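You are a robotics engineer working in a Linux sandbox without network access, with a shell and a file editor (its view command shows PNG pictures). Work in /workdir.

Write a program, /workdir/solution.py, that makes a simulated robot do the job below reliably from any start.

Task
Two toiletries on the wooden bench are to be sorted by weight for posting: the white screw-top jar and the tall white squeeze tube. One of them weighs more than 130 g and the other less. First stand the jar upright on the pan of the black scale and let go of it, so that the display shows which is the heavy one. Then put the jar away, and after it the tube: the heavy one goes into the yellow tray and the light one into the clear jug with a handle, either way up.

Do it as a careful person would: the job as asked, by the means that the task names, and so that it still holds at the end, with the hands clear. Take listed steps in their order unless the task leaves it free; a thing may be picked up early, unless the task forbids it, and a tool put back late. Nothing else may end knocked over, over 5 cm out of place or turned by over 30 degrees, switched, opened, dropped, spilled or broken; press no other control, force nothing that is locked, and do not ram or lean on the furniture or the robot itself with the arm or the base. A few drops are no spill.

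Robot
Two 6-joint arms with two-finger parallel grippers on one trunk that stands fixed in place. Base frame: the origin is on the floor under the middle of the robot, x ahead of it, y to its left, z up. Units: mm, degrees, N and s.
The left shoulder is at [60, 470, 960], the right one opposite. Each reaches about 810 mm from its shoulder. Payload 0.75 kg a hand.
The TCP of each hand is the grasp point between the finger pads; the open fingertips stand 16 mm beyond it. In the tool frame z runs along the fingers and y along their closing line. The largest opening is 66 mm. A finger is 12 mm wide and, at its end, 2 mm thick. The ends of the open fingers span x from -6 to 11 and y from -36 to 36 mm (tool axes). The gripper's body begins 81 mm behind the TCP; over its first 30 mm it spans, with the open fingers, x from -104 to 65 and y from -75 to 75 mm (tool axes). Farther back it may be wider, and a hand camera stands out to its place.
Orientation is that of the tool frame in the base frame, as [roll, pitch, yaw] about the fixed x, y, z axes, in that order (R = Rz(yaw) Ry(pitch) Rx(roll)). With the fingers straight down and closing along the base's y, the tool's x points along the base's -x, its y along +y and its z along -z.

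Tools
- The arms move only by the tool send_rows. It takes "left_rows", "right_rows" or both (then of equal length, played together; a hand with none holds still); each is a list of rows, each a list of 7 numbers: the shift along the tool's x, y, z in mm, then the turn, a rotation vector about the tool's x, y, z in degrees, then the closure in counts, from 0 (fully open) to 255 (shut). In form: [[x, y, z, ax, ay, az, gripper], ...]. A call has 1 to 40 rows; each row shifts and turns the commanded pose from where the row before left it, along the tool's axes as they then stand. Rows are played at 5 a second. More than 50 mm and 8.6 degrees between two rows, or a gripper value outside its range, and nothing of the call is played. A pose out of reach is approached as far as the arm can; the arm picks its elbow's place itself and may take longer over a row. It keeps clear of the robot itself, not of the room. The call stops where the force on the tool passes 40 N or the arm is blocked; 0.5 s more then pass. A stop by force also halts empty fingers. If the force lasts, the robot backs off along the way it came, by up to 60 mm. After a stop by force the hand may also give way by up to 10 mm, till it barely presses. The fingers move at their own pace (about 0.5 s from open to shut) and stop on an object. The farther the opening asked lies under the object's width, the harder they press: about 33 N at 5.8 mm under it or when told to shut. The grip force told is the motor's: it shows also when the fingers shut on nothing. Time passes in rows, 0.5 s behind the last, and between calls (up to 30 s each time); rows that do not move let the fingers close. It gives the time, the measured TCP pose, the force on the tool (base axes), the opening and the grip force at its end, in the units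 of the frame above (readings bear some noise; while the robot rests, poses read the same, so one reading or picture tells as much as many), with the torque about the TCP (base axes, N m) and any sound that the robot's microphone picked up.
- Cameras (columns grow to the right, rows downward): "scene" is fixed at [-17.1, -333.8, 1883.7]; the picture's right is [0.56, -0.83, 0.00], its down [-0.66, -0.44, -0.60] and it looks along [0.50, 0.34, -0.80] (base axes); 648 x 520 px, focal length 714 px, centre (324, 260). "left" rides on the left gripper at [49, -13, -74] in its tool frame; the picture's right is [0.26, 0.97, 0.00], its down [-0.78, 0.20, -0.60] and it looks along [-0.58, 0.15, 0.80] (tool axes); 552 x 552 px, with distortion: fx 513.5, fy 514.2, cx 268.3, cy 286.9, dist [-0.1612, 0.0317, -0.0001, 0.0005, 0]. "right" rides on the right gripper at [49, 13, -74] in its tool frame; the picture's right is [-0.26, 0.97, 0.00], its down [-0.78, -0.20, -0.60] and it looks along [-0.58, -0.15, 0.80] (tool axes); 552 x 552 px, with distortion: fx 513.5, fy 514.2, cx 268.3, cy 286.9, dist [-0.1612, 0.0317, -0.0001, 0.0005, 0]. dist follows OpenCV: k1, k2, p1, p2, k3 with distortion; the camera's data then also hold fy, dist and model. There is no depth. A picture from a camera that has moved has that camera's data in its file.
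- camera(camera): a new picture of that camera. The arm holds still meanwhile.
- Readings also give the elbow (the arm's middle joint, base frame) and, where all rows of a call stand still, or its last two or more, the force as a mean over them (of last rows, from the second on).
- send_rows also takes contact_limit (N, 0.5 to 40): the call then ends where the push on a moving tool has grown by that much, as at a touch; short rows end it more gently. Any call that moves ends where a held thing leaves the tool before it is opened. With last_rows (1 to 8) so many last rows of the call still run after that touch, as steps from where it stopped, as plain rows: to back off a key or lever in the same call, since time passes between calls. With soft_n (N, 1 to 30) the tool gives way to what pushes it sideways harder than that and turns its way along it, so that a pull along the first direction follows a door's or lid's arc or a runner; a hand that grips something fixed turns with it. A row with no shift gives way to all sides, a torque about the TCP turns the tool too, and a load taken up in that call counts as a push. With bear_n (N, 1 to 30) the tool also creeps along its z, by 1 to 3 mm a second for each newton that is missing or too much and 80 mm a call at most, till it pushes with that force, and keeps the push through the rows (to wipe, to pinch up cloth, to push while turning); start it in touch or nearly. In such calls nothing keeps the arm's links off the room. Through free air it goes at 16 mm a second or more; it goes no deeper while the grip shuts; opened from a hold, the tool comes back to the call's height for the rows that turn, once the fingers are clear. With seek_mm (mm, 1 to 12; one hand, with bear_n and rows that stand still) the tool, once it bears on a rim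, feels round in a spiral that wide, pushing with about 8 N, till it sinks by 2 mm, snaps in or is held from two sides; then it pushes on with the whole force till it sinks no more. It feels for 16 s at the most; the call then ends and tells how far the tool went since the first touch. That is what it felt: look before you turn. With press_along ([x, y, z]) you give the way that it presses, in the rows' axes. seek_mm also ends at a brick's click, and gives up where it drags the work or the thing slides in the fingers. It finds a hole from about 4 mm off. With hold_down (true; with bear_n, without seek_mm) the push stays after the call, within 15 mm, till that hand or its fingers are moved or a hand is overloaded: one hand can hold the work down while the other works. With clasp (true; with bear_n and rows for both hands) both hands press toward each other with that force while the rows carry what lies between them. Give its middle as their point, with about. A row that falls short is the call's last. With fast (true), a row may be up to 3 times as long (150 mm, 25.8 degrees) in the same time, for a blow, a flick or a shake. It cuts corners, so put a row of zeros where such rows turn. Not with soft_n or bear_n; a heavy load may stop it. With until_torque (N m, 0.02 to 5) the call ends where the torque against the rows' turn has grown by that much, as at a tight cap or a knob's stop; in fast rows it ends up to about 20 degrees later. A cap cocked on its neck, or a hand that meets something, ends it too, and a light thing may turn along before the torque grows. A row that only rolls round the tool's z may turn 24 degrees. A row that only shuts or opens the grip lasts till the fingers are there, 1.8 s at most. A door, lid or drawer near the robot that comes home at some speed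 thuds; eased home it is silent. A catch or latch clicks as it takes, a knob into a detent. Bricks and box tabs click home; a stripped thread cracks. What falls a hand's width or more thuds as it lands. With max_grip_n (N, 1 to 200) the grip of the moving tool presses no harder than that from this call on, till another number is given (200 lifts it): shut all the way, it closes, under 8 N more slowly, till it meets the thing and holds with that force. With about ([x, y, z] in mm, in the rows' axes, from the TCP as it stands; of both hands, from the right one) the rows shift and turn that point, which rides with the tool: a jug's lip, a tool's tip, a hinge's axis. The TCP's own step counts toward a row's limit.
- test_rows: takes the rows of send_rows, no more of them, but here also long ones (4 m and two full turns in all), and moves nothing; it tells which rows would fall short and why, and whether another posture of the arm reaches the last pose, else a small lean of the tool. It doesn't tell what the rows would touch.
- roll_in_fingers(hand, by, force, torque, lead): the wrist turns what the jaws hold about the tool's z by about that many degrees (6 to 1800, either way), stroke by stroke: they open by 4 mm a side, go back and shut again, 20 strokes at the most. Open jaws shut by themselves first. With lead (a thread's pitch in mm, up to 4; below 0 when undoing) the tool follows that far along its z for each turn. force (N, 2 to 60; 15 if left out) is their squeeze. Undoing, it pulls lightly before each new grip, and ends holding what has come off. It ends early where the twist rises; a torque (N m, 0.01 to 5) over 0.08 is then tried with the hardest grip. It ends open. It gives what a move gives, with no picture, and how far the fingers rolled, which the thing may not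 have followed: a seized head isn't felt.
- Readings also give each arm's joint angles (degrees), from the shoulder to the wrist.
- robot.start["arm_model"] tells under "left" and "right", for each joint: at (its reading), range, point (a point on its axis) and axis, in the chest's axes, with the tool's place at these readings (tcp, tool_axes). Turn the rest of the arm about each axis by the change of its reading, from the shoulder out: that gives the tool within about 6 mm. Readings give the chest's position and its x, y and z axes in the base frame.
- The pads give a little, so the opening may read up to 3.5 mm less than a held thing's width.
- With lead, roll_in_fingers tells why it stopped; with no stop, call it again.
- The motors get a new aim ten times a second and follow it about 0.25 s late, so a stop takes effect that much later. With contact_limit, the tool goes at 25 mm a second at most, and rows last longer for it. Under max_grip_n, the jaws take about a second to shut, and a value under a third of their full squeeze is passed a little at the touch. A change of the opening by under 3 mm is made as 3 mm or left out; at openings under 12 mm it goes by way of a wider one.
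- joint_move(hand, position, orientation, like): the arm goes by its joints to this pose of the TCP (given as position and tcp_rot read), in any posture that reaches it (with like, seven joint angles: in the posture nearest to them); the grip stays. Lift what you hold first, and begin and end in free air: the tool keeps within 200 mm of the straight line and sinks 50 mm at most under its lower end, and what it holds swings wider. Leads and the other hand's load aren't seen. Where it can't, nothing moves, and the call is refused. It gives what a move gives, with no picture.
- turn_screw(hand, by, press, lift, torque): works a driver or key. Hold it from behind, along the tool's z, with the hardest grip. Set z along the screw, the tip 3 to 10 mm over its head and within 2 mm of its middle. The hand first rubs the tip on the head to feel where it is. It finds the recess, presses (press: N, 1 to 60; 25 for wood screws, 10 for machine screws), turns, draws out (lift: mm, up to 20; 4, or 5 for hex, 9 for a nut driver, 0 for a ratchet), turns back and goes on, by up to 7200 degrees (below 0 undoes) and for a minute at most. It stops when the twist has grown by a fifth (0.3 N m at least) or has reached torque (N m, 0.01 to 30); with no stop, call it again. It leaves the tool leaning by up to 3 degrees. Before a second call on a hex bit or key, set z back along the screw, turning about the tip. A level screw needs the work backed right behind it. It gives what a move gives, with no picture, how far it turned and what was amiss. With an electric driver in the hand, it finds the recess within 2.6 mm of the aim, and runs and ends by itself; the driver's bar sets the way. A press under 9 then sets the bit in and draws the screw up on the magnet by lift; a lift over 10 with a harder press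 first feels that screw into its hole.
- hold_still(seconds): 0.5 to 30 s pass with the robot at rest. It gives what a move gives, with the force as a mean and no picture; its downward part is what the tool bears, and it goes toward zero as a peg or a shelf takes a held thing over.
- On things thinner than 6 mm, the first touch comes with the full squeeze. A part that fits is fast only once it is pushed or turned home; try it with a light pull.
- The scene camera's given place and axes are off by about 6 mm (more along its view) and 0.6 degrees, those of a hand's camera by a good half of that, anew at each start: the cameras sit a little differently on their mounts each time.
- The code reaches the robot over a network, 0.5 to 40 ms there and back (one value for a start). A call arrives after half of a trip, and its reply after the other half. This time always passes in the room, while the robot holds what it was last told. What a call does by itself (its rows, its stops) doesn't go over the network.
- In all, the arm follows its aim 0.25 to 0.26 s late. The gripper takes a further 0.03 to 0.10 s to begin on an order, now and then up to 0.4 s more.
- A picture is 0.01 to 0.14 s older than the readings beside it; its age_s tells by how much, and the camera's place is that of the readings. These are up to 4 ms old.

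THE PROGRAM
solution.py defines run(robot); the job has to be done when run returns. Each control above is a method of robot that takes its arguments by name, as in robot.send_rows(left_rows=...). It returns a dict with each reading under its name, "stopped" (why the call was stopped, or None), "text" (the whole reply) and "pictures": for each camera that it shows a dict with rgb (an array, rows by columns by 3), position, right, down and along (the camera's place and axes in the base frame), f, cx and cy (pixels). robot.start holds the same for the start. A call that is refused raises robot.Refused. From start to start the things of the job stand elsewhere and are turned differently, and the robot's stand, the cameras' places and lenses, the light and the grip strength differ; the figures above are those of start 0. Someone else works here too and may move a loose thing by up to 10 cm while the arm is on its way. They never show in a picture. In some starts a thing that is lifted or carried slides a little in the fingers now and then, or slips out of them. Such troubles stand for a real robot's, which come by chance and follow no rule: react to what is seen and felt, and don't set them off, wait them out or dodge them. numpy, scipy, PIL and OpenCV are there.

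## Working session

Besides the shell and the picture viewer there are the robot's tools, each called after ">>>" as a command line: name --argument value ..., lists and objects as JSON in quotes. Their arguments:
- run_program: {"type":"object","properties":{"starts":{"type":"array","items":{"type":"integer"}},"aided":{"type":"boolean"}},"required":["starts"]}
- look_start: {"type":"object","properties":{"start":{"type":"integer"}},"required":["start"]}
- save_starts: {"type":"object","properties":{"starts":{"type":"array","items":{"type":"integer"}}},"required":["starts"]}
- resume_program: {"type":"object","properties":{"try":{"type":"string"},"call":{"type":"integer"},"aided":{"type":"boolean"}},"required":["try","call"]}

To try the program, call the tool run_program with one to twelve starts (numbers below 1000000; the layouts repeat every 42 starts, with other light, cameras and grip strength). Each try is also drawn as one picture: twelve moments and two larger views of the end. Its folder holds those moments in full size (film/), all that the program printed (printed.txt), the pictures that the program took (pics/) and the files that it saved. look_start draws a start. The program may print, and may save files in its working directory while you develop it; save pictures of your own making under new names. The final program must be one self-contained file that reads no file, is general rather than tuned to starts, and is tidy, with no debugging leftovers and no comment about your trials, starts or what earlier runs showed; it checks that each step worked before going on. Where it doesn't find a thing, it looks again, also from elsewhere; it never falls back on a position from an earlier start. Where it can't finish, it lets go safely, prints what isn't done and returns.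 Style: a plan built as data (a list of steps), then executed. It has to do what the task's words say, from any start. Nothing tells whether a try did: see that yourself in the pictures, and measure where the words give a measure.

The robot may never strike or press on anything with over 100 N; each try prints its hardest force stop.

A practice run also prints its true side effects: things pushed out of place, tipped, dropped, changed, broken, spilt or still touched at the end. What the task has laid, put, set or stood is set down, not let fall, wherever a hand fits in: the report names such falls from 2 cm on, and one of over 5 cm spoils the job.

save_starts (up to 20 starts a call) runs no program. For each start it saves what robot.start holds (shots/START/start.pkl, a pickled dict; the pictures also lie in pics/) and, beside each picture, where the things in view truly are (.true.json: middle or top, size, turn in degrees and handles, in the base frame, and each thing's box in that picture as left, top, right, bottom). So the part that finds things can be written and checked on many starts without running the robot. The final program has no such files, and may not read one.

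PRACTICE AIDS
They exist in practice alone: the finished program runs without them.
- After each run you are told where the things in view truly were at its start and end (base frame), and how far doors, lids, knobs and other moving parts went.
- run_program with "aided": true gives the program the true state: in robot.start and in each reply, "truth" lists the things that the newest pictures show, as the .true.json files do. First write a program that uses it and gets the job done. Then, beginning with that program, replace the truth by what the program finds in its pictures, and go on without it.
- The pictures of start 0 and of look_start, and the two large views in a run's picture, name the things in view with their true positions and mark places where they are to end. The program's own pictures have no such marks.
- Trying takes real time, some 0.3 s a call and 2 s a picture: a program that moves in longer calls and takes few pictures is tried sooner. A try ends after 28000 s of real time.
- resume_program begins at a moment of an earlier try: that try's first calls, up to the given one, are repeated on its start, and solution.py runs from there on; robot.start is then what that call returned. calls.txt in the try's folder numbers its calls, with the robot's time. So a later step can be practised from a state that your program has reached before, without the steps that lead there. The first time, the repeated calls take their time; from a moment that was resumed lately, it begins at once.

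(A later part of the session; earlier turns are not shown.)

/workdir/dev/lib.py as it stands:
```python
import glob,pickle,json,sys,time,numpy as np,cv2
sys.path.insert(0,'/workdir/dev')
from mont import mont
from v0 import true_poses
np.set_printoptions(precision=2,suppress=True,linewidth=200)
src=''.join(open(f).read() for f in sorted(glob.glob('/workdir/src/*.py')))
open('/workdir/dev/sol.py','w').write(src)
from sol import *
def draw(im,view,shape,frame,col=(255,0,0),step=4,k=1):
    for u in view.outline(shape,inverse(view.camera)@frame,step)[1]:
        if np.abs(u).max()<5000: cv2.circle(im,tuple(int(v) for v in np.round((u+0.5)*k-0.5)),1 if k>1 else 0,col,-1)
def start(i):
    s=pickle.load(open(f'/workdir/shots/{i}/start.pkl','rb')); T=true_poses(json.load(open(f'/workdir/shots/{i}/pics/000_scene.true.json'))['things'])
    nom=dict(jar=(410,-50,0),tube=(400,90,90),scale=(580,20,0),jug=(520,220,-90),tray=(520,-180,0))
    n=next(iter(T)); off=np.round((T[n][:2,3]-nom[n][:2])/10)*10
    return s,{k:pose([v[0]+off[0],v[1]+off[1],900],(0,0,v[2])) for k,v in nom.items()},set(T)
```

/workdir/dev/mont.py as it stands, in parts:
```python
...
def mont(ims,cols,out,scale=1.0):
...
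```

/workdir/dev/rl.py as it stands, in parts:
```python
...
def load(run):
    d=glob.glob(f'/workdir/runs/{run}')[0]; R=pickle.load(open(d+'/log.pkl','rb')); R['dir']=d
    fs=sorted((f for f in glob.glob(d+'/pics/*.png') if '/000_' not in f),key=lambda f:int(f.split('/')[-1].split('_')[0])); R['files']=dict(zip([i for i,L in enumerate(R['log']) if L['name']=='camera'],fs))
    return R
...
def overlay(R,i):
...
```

```bash
cd /workdir/dev; python3 rl.py 015_start20 b 10 20; python3 rl.py 016_start24 b 30 54 | cut -c1-140; python3 - <<'P'
from rl import *
ims=[]
for r,ii in (('015_start20',[14,17,18]),('016_start24',[36,40,47])):
    R=load(r)
    for i in ii:
        while R['log'][i-1]['name']!='camera': i-=1
        ims.append(overlay(R,i-1))
mont(ims,3,'m1.png',0.75)
P
```

```text
10 right [ 360.  -83. 1031.] 
11 r begin_errand/pick/go_straight/follow 5 t22 [391 -64 993] F13 w66.0 
12 right [391. -63. 994.] 
13 r begin_errand/pick/go_straight/follow 6 t24 [417 -36 962] F14 w66.0 
14 right [417. -35. 964.] 
15 r pick/grip_and_lift/grip/set_opening 2 t26 [418 -36 963] F8 w47.9 
16 r pick/grip_and_lift/go_straight/follow 4 t27 [419 -36 993] F10 w49.5 
17 scene  
18 right [420. -33. 995.] tr 0 -0.08 0.02 [ 20.  -3. -10.] 
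19 r _dropping/go_straight/follow 15 t31 [451  -1 979] F20 w43.2 
20 r _dropping/set_opening 2 t32 [450  -1 971] F8 w66.0 
30 scene  
31 left [387.  36. 996.] 
32 l begin_errand/pick/go_straight/follow 5 t54 [405   5 968] F17 w66.0 
33 l begin_errand/pick/go_straight/follow 1 t54 [403  10 957] F5 w66.0 
34 left [403.   8. 958.] 
35 l begin_errand/pick/go_straight/follow 6 t56 [415 -20 922] F18 w66.0 
36 left [415. -19. 923.] 
37 l pick/grip_and_lift/grip/set_opening 2 t58 [414 -18 923] F14 w29.9 
38 l pick/grip_and_lift/go_straight/follow 4 t59 [413 -18 960] F10 w29.9 
39 scene  
40 left [417. -22. 956.] tr 0 0.11 0.23 [ 1.  1. -5.] 
41 l go_straight/follow 4 t61 [416 -23 986] F10 w29.9 
42 scene  
43 left [416. -25. 989.] tr 0 0.24 0.24 [-1.  0. -1.] 
44 l _dropping/set_down/travel/follow 36 t69 [ 506  165 1212] F10 w29.9 
45 l _dropping/set_down/go_straight/follow 2 t70 [ 511  172 1214] F30 w29.9 
46 scene  
47 left [ 511.  172. 1214.] tr 0 0.21 0.23 [ 1.  3. -5.] 
48 l _dropping/set_down/go_straight/follow 8 t72 [ 516  170 1146] F26 w29.9 
49 scene  
50 left [ 518.  171. 1146.] tr 0 0.22 0.18 [ 0.  1. -2.] 
51 l _dropping/set_down/go_straight/follow 7 t75 [ 514  173 1086] F22 w29.9 
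52 scene  
53 left [ 512.  174. 1088.] tr 0 0.25 0.18 [ 0.  1. -2.] 
54 l _dropping/set_down/sink_onto/follow 1 t76 [ 513  173 1086] F7 w29.9 
```

View /workdir/dev/m1.png

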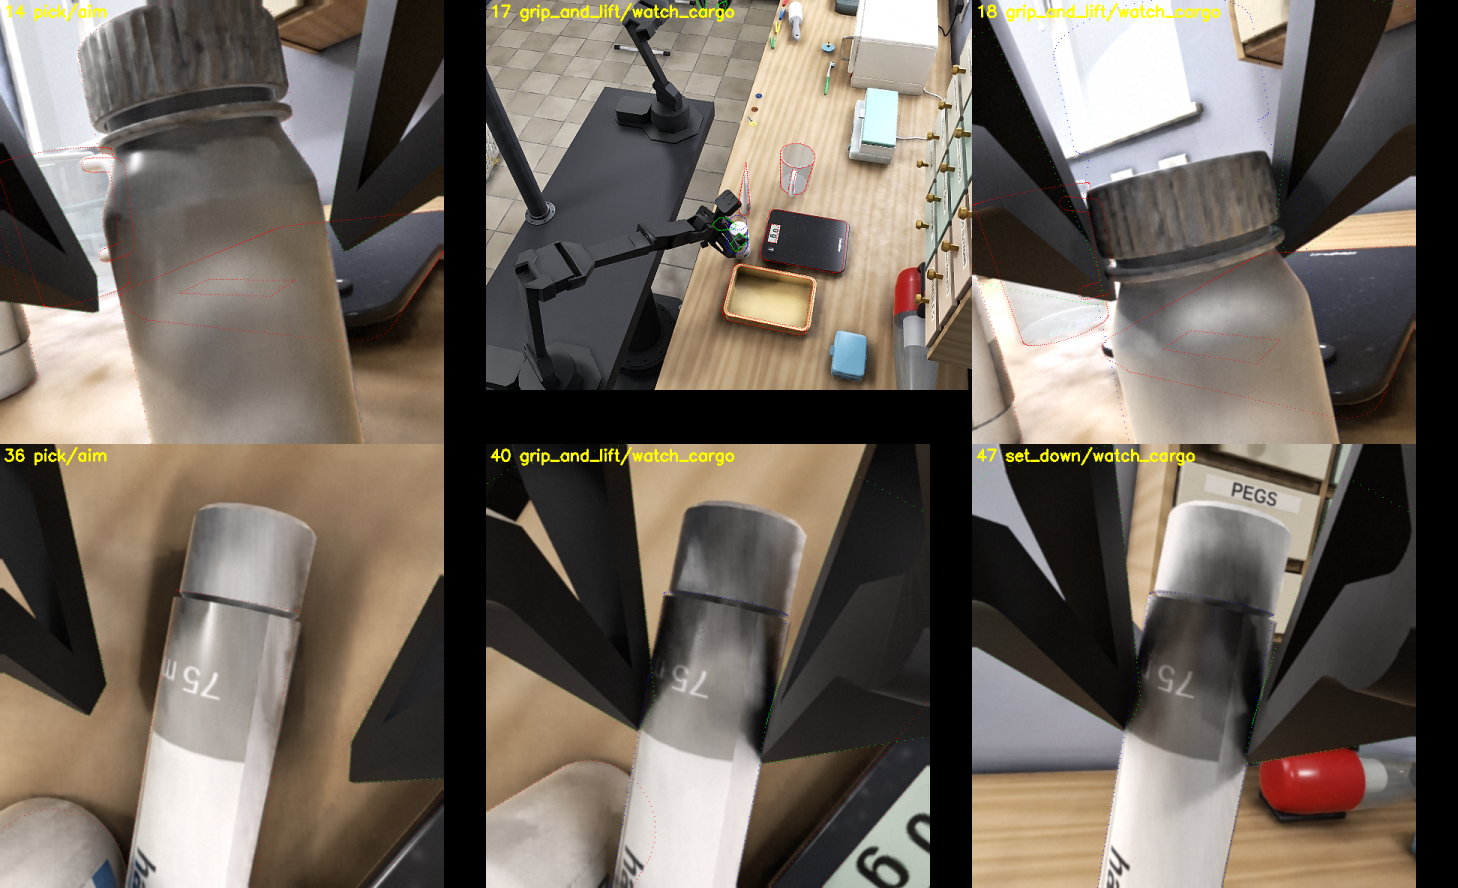

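```bash
cd /workdir && wc -l src/* && cat dev/build.sh && cat src/10_head.py src/20_shapes.py
```

```text
  100 src/10_head.py
  135 src/20_shapes.py
  219 src/30_view.py
  251 src/40_bench.py
  110 src/45_display.py
  228 src/50_arm.py
  239 src/60_plan.py
  446 src/70_job.py
 1728 total
#!/bin/bash
cd /workdir
if [ "$1" = final ]; then cat src/*.py > solution.py
else cat src/*.py dev/wrap.py > solution.py
 if [ -n "$1" ]; then python3 - "$1" <<'P'
import sys
s=open('/workdir/solution.py').read(); open('/workdir/solution.py','w').write(s.replace('#EXTRA',open(sys.argv[1]).read()))
P
 fi
fi
python3 -c "import ast;ast.parse(open('/workdir/solution.py').read())" && wc -l solution.py
"""Weigh the jar on the scale, then sort the jar and the tube into the tray and the jug.

Things are found by fitting their outlines to edges in the pictures. The scene camera
sets the frame in which they are kept; each hand camera tells how far its hand truly
is from its readings. Poses are 4 x 4 matrices, lengths mm and angles degrees.
"""
from dataclasses import dataclass, field
from functools import cached_property, lru_cache, partial
from itertools import islice, product
from typing import Callable

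import cv2
import numpy as np
from scipy.ndimage import distance_transform_edt
from scipy.spatial.transform import Rotation

LIMIT_G = 130
BENCH_Z = 900.0
BENCH_AREA = ((280, -620), (840, 620))
SHOULDERS = {"left": np.array([60.0, 470, 960]), "right": np.array([60.0, -470, 960])}


class Setback(Exception):
    """Something did not go as planned; the step may be tried again."""


# ---------------------------------------------------------------- geometry

def rotation(vector):
    return cv2.Rodrigues(np.radians(np.asarray(vector, float)))[0]


def rotation_vector(matrix):
    return Rotation.from_matrix(matrix[:3, :3]).as_rotvec(degrees=True)


def pose(at=(0, 0, 0), turn=(0, 0, 0)):
    """Pose from a position and a rotation vector or matrix."""
    result = np.eye(4)
    result[:3, :3] = turn if np.ndim(turn) == 2 else rotation(turn)
    result[:3, 3] = at
    return result


def inverse(frame):
    return pose(-frame[:3, :3].T @ frame[:3, 3], frame[:3, :3].T)


def apply(frame, points):
    """Points moved by a pose, or by each pose of a stack."""
    offset = frame[..., :3, 3] if frame.ndim == 2 else frame[..., None, :3, 3]
    return np.asarray(points) @ np.swapaxes(frame[..., :3, :3], -1, -2) + offset


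def nudged(frame, shift=(0, 0, 0), turn=(0, 0, 0)):
    """The pose shifted, and turned about its own origin, in the outer frame's axes."""
    return pose(frame[:3, 3] + shift, rotation(turn) @ frame[:3, :3])


def raised(frame, height):
    return nudged(frame, (0, 0, height))


def distance(first, second):
    return float(np.linalg.norm(first[:3, 3] - second[:3, 3]))


def miss(hand, goal):
    """Distance from the goal, counting most along the line on which the fingers close."""
    return float(np.linalg.norm(apply(inverse(goal), hand[:3, 3]) * (0.6, 1, 0.6)))


def difference(first, second):
    """The shift and the turn that nudge the first pose onto the second."""
    return np.r_[second[:3, 3] - first[:3, 3], rotation_vector(second @ inverse(first))]


def between(first, second, step_mm, step_deg):
    """Evenly spaced poses after the first, up to and including the second."""
    shift, turn = np.split(difference(first, second), 2)
    count = int(max(np.linalg.norm(shift) / step_mm, np.linalg.norm(turn) / step_deg)) + 1
    return [nudged(first, shift * k / count, turn * k / count) for k in range(1, count + 1)]


def grid(low, high, step):
    axes = [np.arange(a, b + step / 2, step) for a, b in zip(low, high)]
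    return np.stack(np.meshgrid(*axes), -1).reshape(-1, len(axes))


def walk(loop, step):
    """Evenly spaced points on a closed polygon, and its direction at each."""
    legs = np.roll(loop, -1, 0) - loop
    lengths = np.linalg.norm(legs, axis=1)
    starts = np.r_[0, np.cumsum(lengths)]
    marks = np.arange(step / 2, starts[-1], step)
    leg = np.searchsorted(starts, marks, side="right") - 1
    directions = legs[leg] / lengths[leg, None]
    return loop[leg] + directions * (marks - starts[leg])[:, None], directions


# ---------------------------------------------------------------- shapes

def ring(z, half_x, half_y=None):
    angles = np.linspace(0, 2 * np.pi, 32, endpoint=False)
    return np.column_stack([half_x * np.cos(angles), (half_y or half_x) * np.sin(angles),
                            np.full(len(angles), z)])


def plate(z, length, width, corner=0, x=0):
    """A level rectangle with rounded corners."""
    return np.array([(x + sx * (length / 2 - corner) + corner * np.cos(angle),
                      sy * (width / 2 - corner) + corner * np.sin(angle), z)
                     for k, (sx, sy) in enumerate([(1, 1), (-1, 1), (-1, -1), (1, -1)])
                     for angle in np.linspace(k, k + 1, 5 if corner else 1) * np.pi / 2])


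def rod(start, end, radius):
    axes = np.linalg.svd([np.subtract(end, start)])[2]
    loop = ring(0, radius)[::4, :2] @ axes[1:]
    return [loop + start, loop + end]


@dataclass(eq=False)
class Shape:
    """Convex parts, each lofted through its loops, and lines that show from above."""
    parts: list
    lines: list = field(default_factory=list)
    hollow: bool = False
    grain: float = 4

    @cached_property
    def corners(self):
        return [np.vstack(part) for part in self.parts]

    @cached_property
    def middle(self):
        return (self.corners[0].min(0) + self.corners[0].max(0)) / 2

    @cached_property
    def skin(self):
        """Points all over the surface."""
        points = []
        for part in self.parts:
            bottom, top = (0.02 * loop + 0.98 * loop.mean(0) for loop in (part[0], part[-1]))
            loops = [bottom, *part] if self.hollow else [bottom, *part, top]
            for low, high in zip(loops, loops[1:]):
                count = int(np.linalg.norm(high - low, axis=1).max() / self.grain) + 2
                points += [walk(low + share * (high - low), self.grain)[0]
                           for share in np.linspace(0, 1, count)]
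        return np.vstack(points + self.corners)

    @cached_property
    def distances(self):
        """Distances to the surface on a 3 mm grid, and the grid's corner."""
        corner = self.skin.min(0) - 75
        is_air = np.ones(np.ceil((self.skin.max(0) + 75 - corner) / 3).astype(int), bool)
        is_air[tuple(np.round((self.skin - corner) / 3).astype(int).T)] = False
        return np.minimum(distance_transform_edt(is_air, 3), 70).astype(np.float32), corner

    def gaps(self, points):
        """Distance of each point from the surface, 70 mm at the most."""
        distances, corner = self.distances
        cells = ((points - (corner - 1.5)) / 3).astype(np.int32)
        return distances.take(np.ravel_multi_index(np.moveaxis(cells, -1, 0), distances.shape, "clip"))


@dataclass(eq=False)
class Kind:
    """A thing of the job, with its origin under its foot.

    `front` is the bonus for a pose that faces the robot, where the picture leaves it in doubt.
    """
    shape: Shape
    colour: str
    yaws: tuple
    search_step: float
    floor: float = 0
    floor_size: tuple = (0, 0)
    front: float = 0
    lying: np.ndarray = None
    upended: np.ndarray = None

    @cached_property
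    def height(self):
        return self.shape.skin[:, 2].max()


JUG_HANDLE = [(46, 0, 110), (86.5, 0, 102.5), (78, 0, 39), (42, 0, 33)]
DISPLAY_X, PAN_X = -86, 18

KINDS = {
    "scale": Kind(
        Shape([[plate(0, 199, 154, 15), plate(11, 215, 166, 15), plate(17.5, 215, 166, 15)]],
              [plate(17.5, 24.5, 60.5, x=DISPLAY_X)]),
        "black", tuple(range(0, 180, 10)), 8, floor=18, floor_size=(215, 166), front=0.045),
    "tray": Kind(
        Shape([[plate(0, 197, 133, 10), plate(38.5, 208.5, 149, 18)]],
              [plate(38.5, 208.5, 149, 18), plate(38.5, 193.5, 135, 11)], hollow=True),
        "yellow", tuple(range(0, 180, 10)), 8, floor=4, floor_size=(186, 126)),
    "jug": Kind(
        Shape([[ring(0, 38), ring(124.3, 48.3)],
               *(rod(a, b, 5.5) for a, b in zip(JUG_HANDLE, JUG_HANDLE[1:]))],
              [ring(124.3, 48.2)], hollow=True),
        "white", (0, 90, 180, 270), 5, floor=5, floor_size=(70, 70)),
    "jar": Kind(
        Shape([[ring(0, 22), ring(4, 25.2), ring(68.5, 25.2), ring(83, 19.7)],
               [ring(84.5, 22.6), ring(104.5, 22.6)]], [ring(104.5, 22.6)]),
        "white", (0,), 4, lying=pose((-50, 0, 25), (0, 90, 0))),
    "tube": Kind(
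        Shape([[ring(21, 15.4), ring(55, 16.6, 14), ring(90, 17.8, 10.9), ring(140, 19.8, 5.8),
                ring(168, 20.8, 1.6), ring(179.5, 20, 0.8)], [ring(0, 14.6), ring(19.5, 14.6)]]),
        "white", (0, 45, 90, 135), 4,
        lying=pose((-85, 0, 17), (0, 95, 0)) @ pose(turn=(0, 0, 90)),
        upended=pose((0, 0, 180), (180, 0, 0))),
}

FINGER = [np.array([(-1.6, 0, 16), (8.65, 0, 16), (8.15, 2.35, 16), (-3, 1, 16)]),
          np.array([(-21.1, 5.2, -40), (17, 0, -40), (20, 24.95, -40), (-8.2, 21, -40)])]
FINGER_ROOT = [FINGER[1], plate(-81, 50, 40) + (0, 22, 0)]
CAMERA_FACE = np.array([(60, 36, -52), (60, -36, -52), (26, -36, -78), (26, 36, -78)], float)
ARM_RADIUS = 45
PALM = Shape([[plate(-81, 169, 150, x=-19.5), plate(-125, 169, 150, x=-19.5)],
              [CAMERA_FACE, CAMERA_FACE + (14, 0, -20)],
              rod((0, 0, -125), (0, 0, -200), ARM_RADIUS)], grain=18)
FULL_OPENING = 66


@lru_cache(maxsize=None)
def fingers(opening, roots=True):
    """Both fingers in the tool frame, at an opening in mm."""
    parts = (FINGER, FINGER_ROOT) if roots else (FINGER,)
    return Shape([[(loop + (0, opening / 2, 0)) * (1, side, 1) for loop in part]
                  for side in (1, -1) for part in parts], grain=9)
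```

```bash
cd /workdir && cat src/70_job.py
```

```text
# ---------------------------------------------------------------- seeing from the hand

HAND_REACHES = (20, 14, 10, 7, 5, 3, 2, 2)


def register(bench, arm, view, scene, target):
    """Set the hand's pose right from the known things in its picture.

    The target's own place is refined along with it.
    What the hand holds counts as the scene camera sees it.
    """
    frames, now = dict(bench.frames), arm.hand
    spreads = np.r_[1.2 * arm.doubt(), 6, 6, 10]

    def hand(x):
        return nudged(now, x[:3], x[3:6])

    def placed(name, x):
        if name == arm.cargo:
            return hand(x) @ arm.in_hand
        return nudged(frames[name], (x[6], x[7], 0), (0, 0, x[8])) if name == target else frames[name]

    def from_hand(name):
        return Term(view, KINDS[name].shape, lambda x: inverse(hand(x) @ arm.mount) @ placed(name, x),
                    bench.unhidden(view, name, frames[name]))

    def from_scene(name, free):
        return Term(scene, KINDS[name].shape, lambda x: inverse(scene.camera) @ placed(name, x), free, 0.4)

    def settle(start):
        view.camera = hand(start) @ arm.mount
        terms = [from_hand(name) for name in frames] + scene_terms
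        x = fit(terms, spreads, HAND_REACHES, start)
        return sum(term.evidence(x) for term in terms) - 0.01 * np.sum((x / spreads) ** 2), x

    scene_terms = []
    if target in frames:
        scene_terms.append(from_scene(target, bench.unhidden(scene, target, frames[target])))
    if arm.cargo:
        beside_arm = scene.valid.copy()
        arm.hide_in(scene, beside_arm, 1, with_cargo=False)
        scene_terms.append(from_scene(arm.cargo, beside_arm))
    cameras = rough_cameras(view, frames, now @ arm.mount, spreads[:3].max(), 2.5 * spreads[3:6].max())
    starts = [np.r_[difference(now, camera @ inverse(arm.mount)), 0, 0, 0] for camera in cameras]
    evidence, x = max(map(settle, [np.zeros(9), *starts]), key=lambda result: result[0])
    if evidence < 0.15:
        view.camera = now @ arm.mount
        return
    view.camera = hand(x) @ arm.mount
    arm.learn(hand(x))
    if target in frames and bench.judge(view, target, placed(target, x)).support > 0.35:
        bench.frames[target] = placed(target, x)


def pinched_width(name, in_hand):
    """How thick the thing is between the finger pads."""
    x, y, z = apply(in_hand, KINDS[name].shape.skin).T
    pinched = y[(np.abs(x - 4) < 8) & (np.abs(z + 6) < 22)]
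    return np.ptp(pinched) if len(pinched) else 0


def find_in_hand(arm, view, is_flat):
    """The held thing's pose in the hand, allowing for its sliding and swinging in the fingers.

    Only such slides are considered as agree with the fingers' opening. A thing held by its
    flat sides shows only its edge to the camera; it hangs, and its taper tells the slide.
    """
    shape, to_camera = KINDS[arm.cargo].shape, inverse(arm.mount)
    down = -arm.hand[2, :3] * (1, 0, 1)
    down /= np.linalg.norm(down)

    def moved(x):
        shift = x[0] * down + x[1] * np.cross((0, 1, 0), down) + (0, x[2], 0)
        return pose(shift) @ pose(turn=x[3:]) @ arm.in_hand

    def rough_score(x):
        _, pixels, normals = view.outline(shape, to_camera @ moved(x), 2)
        return (sample(edges, pixels) * doubled(normals)).sum()

    def settle(start, freedom):
        term = Term(view, shape, lambda x: to_camera @ moved(start + x), view.free)
        x = fit([term], freedom, HAND_REACHES)
        return term.evidence(x) - 0.005 * np.sum(((start + x - least) / (8, 3, 1, 1.5, 5, 1.5)) ** 2), start + x

    slides = np.arange(0, 56, 2)
    misfits = np.array([abs(pinched_width(arm.cargo, moved((slide, 0, 0, 0, 0, 0))) - arm.pad_give - arm.opening)
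                        for slide in slides])
    slides = slides[misfits < misfits.min() + 0.7]
    least = np.r_[0 if slides[0] == 0 else np.median(slides), np.zeros(5)]
    if is_flat:
        return moved(least)
    edges = view.soft_edges(6)
    guesses = np.array(list(product(slides, (-5, 0, 5), (0,), (0,), range(-20, 21, 10), (0,))))
    scores = np.array([rough_score(x) for x in guesses])
    starts = [least, *guesses[peaks(guesses * (1, 1, 0, 0, 0.4, 0), scores, 5, 2)]]
    kept, _ = settle(least, (0.01, 0.01, 1, 1.5, 0.01, 1.5))
    best, x = max((settle(start, (3, 3, 1, 1.5, 5, 1.5)) for start in starts), key=lambda result: result[0])
    arm.trace = (least[0], kept, best, x)
    return moved(x if best > max(kept + 0.12, 0.1) else least)


def rough_cameras(view, frames, camera, span_mm, span_deg):
    """A few poses near the camera's at which the things' outlines meet edges best."""
    to_camera, points, tips = inverse(camera), [], []
    for name, frame in frames.items():
        own, pixels, normals = view.outline(KINDS[name].shape, to_camera @ frame, 7)
        depths = apply(to_camera @ frame, own)[:, 2:]
        near = (np.abs(pixels - view.centre) < 380).all(1) & (depths[:, 0] > 20)
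        for store, places in ((points, pixels), (tips, pixels + normals)):
            store.append((np.c_[(places - view.centre) / view.focal, np.ones(len(own))] * depths)[near])
    points, tips = np.vstack(points), np.vstack(tips)
    if len(points) < 10:
        return []
    edges = view.soft_edges(4)
    angles = np.arange(-span_deg, span_deg + 0.1, 0.8)
    turns = np.array(list(product(angles, angles, np.linspace(-span_deg, span_deg, 5) / 2)))
    matrices = Rotation.from_rotvec(turns, degrees=True).as_matrix().astype(np.float32)
    shifts = rosette(1.1 * span_mm)
    scores = []
    for shift in shifts @ camera[:3, :3]:
        pixels, ends = (view.project((p - shift).astype(np.float32) @ matrices) for p in (points, tips))
        scores.append((sample(edges, pixels) * doubled(ends - pixels)).sum((1, 2)))
    scores = np.array(scores)
    return [pose(shifts[scores[:, k].argmax()]) @ camera @ pose(turn=turns[k])
            for k in peaks(turns * (1, 1, 0.4), scores.max(0), 1.5, 3)]


# ---------------------------------------------------------------- the job

class Job:
    def __init__(self, robot):
        self.robot = robot
        self.arms = [Arm(robot, "left"), Arm(robot, "right")]
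        self.bench = Bench()
        self.scene = self.first_scene = None
        self.destinations = {}
        self.grasp, self.places = None, []

    @property
    def carrier(self):
        return next((arm for arm in self.arms if arm.cargo), None)

    # Looking

    def picture(self, camera):
        return View(self.robot.camera(camera=camera)["pictures"][camera])

    def look_at_scene(self):
        """A new scene picture; returns how each thing that is not in a hand was found."""
        self.scene = self.picture("scene")
        if self.first_scene:
            self.scene.camera = self.first_scene.camera
            self.scene.compare_with(self.first_scene)
        for arm in self.arms:
            arm.hide_in(self.scene, self.scene.free, 5)
        held = self.carrier and self.carrier.cargo
        return {name: self.bench.update(self.scene, name) for name in KINDS if name != held}

    def look_from_hand(self, arm, target=None):
        """A picture from the hand, which sets its pose and the target's place right."""
        view = self.picture(arm.side)
        arm.reading = view.camera @ inverse(arm.given_mount)
        view.camera = arm.hand @ arm.mount
        view.cover(view.free, fingers(round(arm.opening)), arm.hand, 8)
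        if arm.cargo:
            arm.in_hand = find_in_hand(arm, view, self.grasp.hold.sides is FLAT_SIDES)
            view.cover(view.free, KINDS[arm.cargo].shape, arm.hand @ arm.in_hand, 8)
        register(self.bench, arm, view, self.scene, target)
        return view

    def search_with_hands(self, name):
        """Look over the bench from several places, beginning where the thing was last."""
        places = [np.array([x, y, BENCH_Z]) for x, y in product((500, 650), (0, -250, 250))]
        if name in self.bench.frames:
            places.insert(0, self.bench.middle(name))
            del self.bench.frames[name]
        for place in places:
            for arm in sorted(self.arms, key=lambda arm: np.linalg.norm(arm.shoulder - place)):
                vantage = next(vantages(self.bench, arm, name, place, 420), None)
                if vantage is not None:
                    self.travel(arm, vantage)
                    view = self.look_from_hand(arm)
                    self.park(arm)
                    if self.bench.update(view, name) == "moved":
                        return
        raise Setback(f"the {name} is nowhere to be seen")

    def survey(self):
        """Find every thing, with the arms out of the way."""
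        for arm in self.arms:
            self.park(arm)
        states = self.look_at_scene()
        if not self.first_scene and len(self.bench.frames) > 1:
            self.bench.calibrate(self.scene)
            self.first_scene, self.bench.first_frames = self.scene, dict(self.bench.frames)
        for name, state in states.items():
            if state == "lost":
                self.search_with_hands(name)

    # Moving

    def travel(self, arm, goal):
        if arm.cargo:
            cargo = apply(arm.in_hand, KINDS[arm.cargo].shape.skin[::5])
            arm.follow(Space(self.bench).route(arm, goal, 18, cargo))
        else:
            arm.follow(Space(self.bench).route(arm, goal, 32))

    def park(self, arm):
        goal = arm.hand_at(arm.park_joints)
        if distance(arm.hand, goal) > 40:
            self.travel(arm, goal)

    def withdraw(self, arm, run_up=0):
        """Take the open fingers away from what they are around."""
        if run_up:
            arm.go_straight(arm.lifted(arm.hand, run_up), 10)
        for back, rise in ((APPROACH, 15), (60, 25), (30, 40), (0, 60)):
            goal = arm.lifted(arm.hand @ pose((0, 0, -back)), rise)
            if np.isfinite(arm.strain(goal)):
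                arm.go_straight(goal, 14)
                break
        if arm.closure:
            arm.set_opening(FULL_OPENING)

    # Picking and placing

    def plan_grasp(self, name):
        """Choose a grasp that gets the thing to one of its places; returns the arm for it, if any."""
        for spots in self.places:
            self.grasp = choose_grasp(self.bench, self.arms, name, spots())
            if self.grasp:
                return self.grasp.arm
        return None

    def begin_errand(self, name, holder):
        for cargo, self.places in errands(self.bench, name, holder):
            if self.plan_grasp(cargo):
                return self.pick(self.grasp.arm, cargo)
        raise Setback(f"no hand can get at the {name}")

    def aim(self, arm, name, is_close):
        """The grasp's pose after a fresh look. From close by, only the hand's pose is set right."""
        view = self.look_from_hand(arm, None if is_close else name)
        if self.bench.judge(view, name, self.bench.frames[name]).support < 0.3:
            raise Setback(f"the {name} is not in front of the hand")
        return self.bench.frames[name] @ self.grasp.on_thing

    def pick(self, arm, name):
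        vantage = next(vantages(self.bench, arm, name, self.bench.middle(name), 320), None)
        if vantage is not None:
            self.travel(arm, vantage)
            self.look_at_scene()
            view = self.look_from_hand(arm, name)
            if is_lying(self.bench.frames[name]):
                self.bench.frames[name] = self.bench.end_for_end(view, name, self.bench.frames[name]).frame
            if self.plan_grasp(name) is not arm:
                raise Setback(f"the {name} is not for the {arm.side} hand after all")
        self.travel(arm, self.grasp.hand @ pose((0, 0, -APPROACH)))
        if "moved" in self.look_at_scene().values():
            raise Setback("something on the bench was moved")
        arm.go_straight(self.aim(arm, name, False) @ pose((0, 0, -48)), 12, tolerance=3)
        goal = self.aim(arm, name, True)
        for _ in range(3):
            arm.go_straight(goal, 9, tolerance=2.5)
            goal = self.aim(arm, name, True)
            if miss(arm.hand, goal) < 4:
                break
        self.grip_and_lift(arm, name)

    def grip_and_lift(self, arm, name):
        """Lift the thing a little; if it stays behind in the fingers, let go of it where it was."""
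        middle, start = KINDS[name].shape.middle, self.bench.middle(name)
        self.grip(arm, name)
        gripped = apply(arm.in_hand, middle)
        arm.go_straight(arm.lifted(arm.hand, 30), 9)
        self.watch_cargo(arm)
        if np.linalg.norm(apply(arm.in_hand, middle) - gripped) > 15:
            arm.sink_onto(raised(arm.hand, start[2] - apply(arm.hand @ arm.in_hand, middle)[2]))
            self.release(arm)
            raise Setback(f"the {name} slid in the fingers")
        for holder in ("tray", "jug"):
            if self.bench.over(holder, start[:2]):
                arm.go_straight(raised(arm.hand, KINDS[holder].height), 9)

    def grip(self, arm, name):
        in_hand = inverse(arm.hand) @ self.bench.frames[name]
        arm.set_opening(0)
        # The fingers centre the thing between them and square it to their faces.
        pinch = apply(in_hand, (0, 0, inverse(in_hand)[2, 3]))
        square = np.degrees(np.cross((0, 1, 0), in_hand[:3, 2]) * in_hand[1, 2])
        in_hand = pose(pinch * (1, 0, 1), square) @ pose(-pinch) @ in_hand
        width = pinched_width(name, in_hand)
        if not max(0.4 * width, 2) < arm.opening < width + 12:
            raise Setback(f"the fingers closed to {arm.opening} mm on the {name}")
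        arm.cargo, arm.in_hand, arm.pad_give = name, in_hand, width - arm.opening
        del self.bench.frames[name]

    def watch_cargo(self, arm):
        """See how the thing sits in the hand and where that is; tell whether the bench is as it was."""
        if arm.opening < 2:
            raise Setback(f"the {arm.cargo} has slipped out")
        is_still = "moved" not in self.look_at_scene().values()
        self.look_from_hand(arm)
        return is_still

    def plan_placing(self, arm):
        """The hand's pose for setting its cargo down, and the upright way down to it."""
        in_hand = arm.in_hand @ self.grasp.hold.end
        for spots in self.places:
            goal = spots()
            hand, _ = choose_placing(Space(self.bench), arm, in_hand, self.grasp.hold.width, goal)
            if hand is not None:
                return hand, goal.run_in
        raise Setback(f"there is no place in reach for the {arm.cargo}")

    def release(self, arm):
        openings = np.minimum(arm.opening + np.array([26, 18, 10]), FULL_OPENING)
        roomy = [o for o in openings if Space(self.bench).room(arm, arm.hand, o)[0] > 4]
        arm.set_opening(max(roomy, default=openings[-1]))
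        self.bench.settle(arm.cargo, arm.hand @ arm.in_hand)
        arm.cargo = None
        self.withdraw(arm, 0 if roomy else 30)

    def set_down(self, arm):
        goal, run_in = self.plan_placing(arm)
        standing = goal @ arm.in_hand
        self.travel(arm, raised(goal, run_in))
        for height in np.linspace(run_in, 18, int(run_in / 55) + 1):
            arm.go_straight(raised(standing @ inverse(arm.in_hand), height), 9, tolerance=4)
            if not self.watch_cargo(arm):
                raise Setback("something on the bench was moved")
        goal, foot = standing @ inverse(arm.in_hand), (standing @ self.grasp.hold.end)[:3, 3]
        if foot[2] - self.bench.ground(arm.cargo, foot[None, :2])[0] < 1:
            arm.sink_onto(goal)
        else:
            arm.go_straight(goal, 4, tolerance=3)
        self.release(arm)

    def recover(self):
        """Bring the hands into a state from which a step can begin anew."""
        for arm in self.arms:
            if arm.cargo and arm.opening < 2:
                self.release(arm)
            elif arm.cargo:
                arm.go_straight(arm.lifted(arm.hand, 30), 9)
                self.watch_cargo(arm)
            elif Space(self.bench).room(arm, arm.hand, FULL_OPENING)[0] < 15:
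                arm.set_opening(min(arm.opening + 18, FULL_OPENING))
                self.withdraw(arm)
            elif arm.closure:
                arm.set_opening(FULL_OPENING)

    # The steps of the plan

    def put(self, name, holder):
        for _ in range(5):
            if not self.carrier:
                self.survey()
                if self.bench.holds(holder, name):
                    return
                self.begin_errand(name, holder)
            self.set_down(self.carrier)
        raise Setback(f"the {name} does not stay where it is put")

    def weigh(self, name, other):
        self.put(name, "scale")
        grams = self.read_scale()
        print(f"The {name} weighs {grams} g.")
        heavy, light = (name, other) if grams > LIMIT_G else (other, name)
        self.destinations = {heavy: "tray", light: "jug"}

    def read_scale(self):
        display = apply(self.bench.frames["scale"], (DISPLAY_X, 0, KINDS["scale"].floor))
        for skip, arm in product((0, 3, 6), sorted(self.arms, key=lambda arm: arm.doubt().sum())):
            vantage = next(islice(vantages(self.bench, arm, "scale", display, 260), skip, None), None)
            if vantage is None:
                continue
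            self.travel(arm, vantage)
            self.look_at_scene()
            view, scale = self.look_from_hand(arm, "scale"), self.bench.frames["scale"]
            grams = read_display(view, scale, self.bench.unhidden(view, "scale", scale))
            if grams:
                return grams
            self.park(arm)
        raise Setback("the display cannot be read")

    def put_away(self, name):
        self.put(name, self.destinations[name])

    def confirm(self, *names):
        for name in names:
            self.put_away(name)

    def attempt(self, step):
        for tries in range(TRIES_PER_STEP):
            try:
                if tries:
                    self.recover()
                getattr(self, step.action)(*step.things)
                return True
            except (Setback, self.robot.Refused) as why:
                print(f"Setback at '{step.words}': {why}")
        return False

    def give_up(self):
        """Stand down what is still held, and clear the hands."""
        for _ in range(3):
            try:
                self.recover()
                if self.carrier:
                    self.places = self.places[-1:]
                    self.set_down(self.carrier)
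                for arm in self.arms:
                    self.park(arm)
                return
            except (Setback, self.robot.Refused) as why:
                print(f"Setback at letting go: {why}")


@dataclass(frozen=True)
class Step:
    words: str
    action: str
    things: tuple = ()


TRIES_PER_STEP = 8
PLAN = [
    Step("find the things on the bench", "survey"),
    Step("stand the jar on the scale", "put", ("jar", "scale")),
    Step("read the jar's weight", "weigh", ("jar", "tube")),
    Step("put the jar away", "put_away", ("jar",)),
    Step("put the tube away", "put_away", ("tube",)),
    Step("see that both are where they belong", "confirm", ("jar", "tube")),
]


def run(robot):
    job = Job(robot)
    for index, step in enumerate(PLAN):
        if not job.attempt(step):
            job.give_up()
            print("Not done:", "; ".join(left.words for left in PLAN[index:]))
            return
    print("Done:", ", ".join(f"the {name} is in the {holder}" for name, holder in job.destinations.items()))
```

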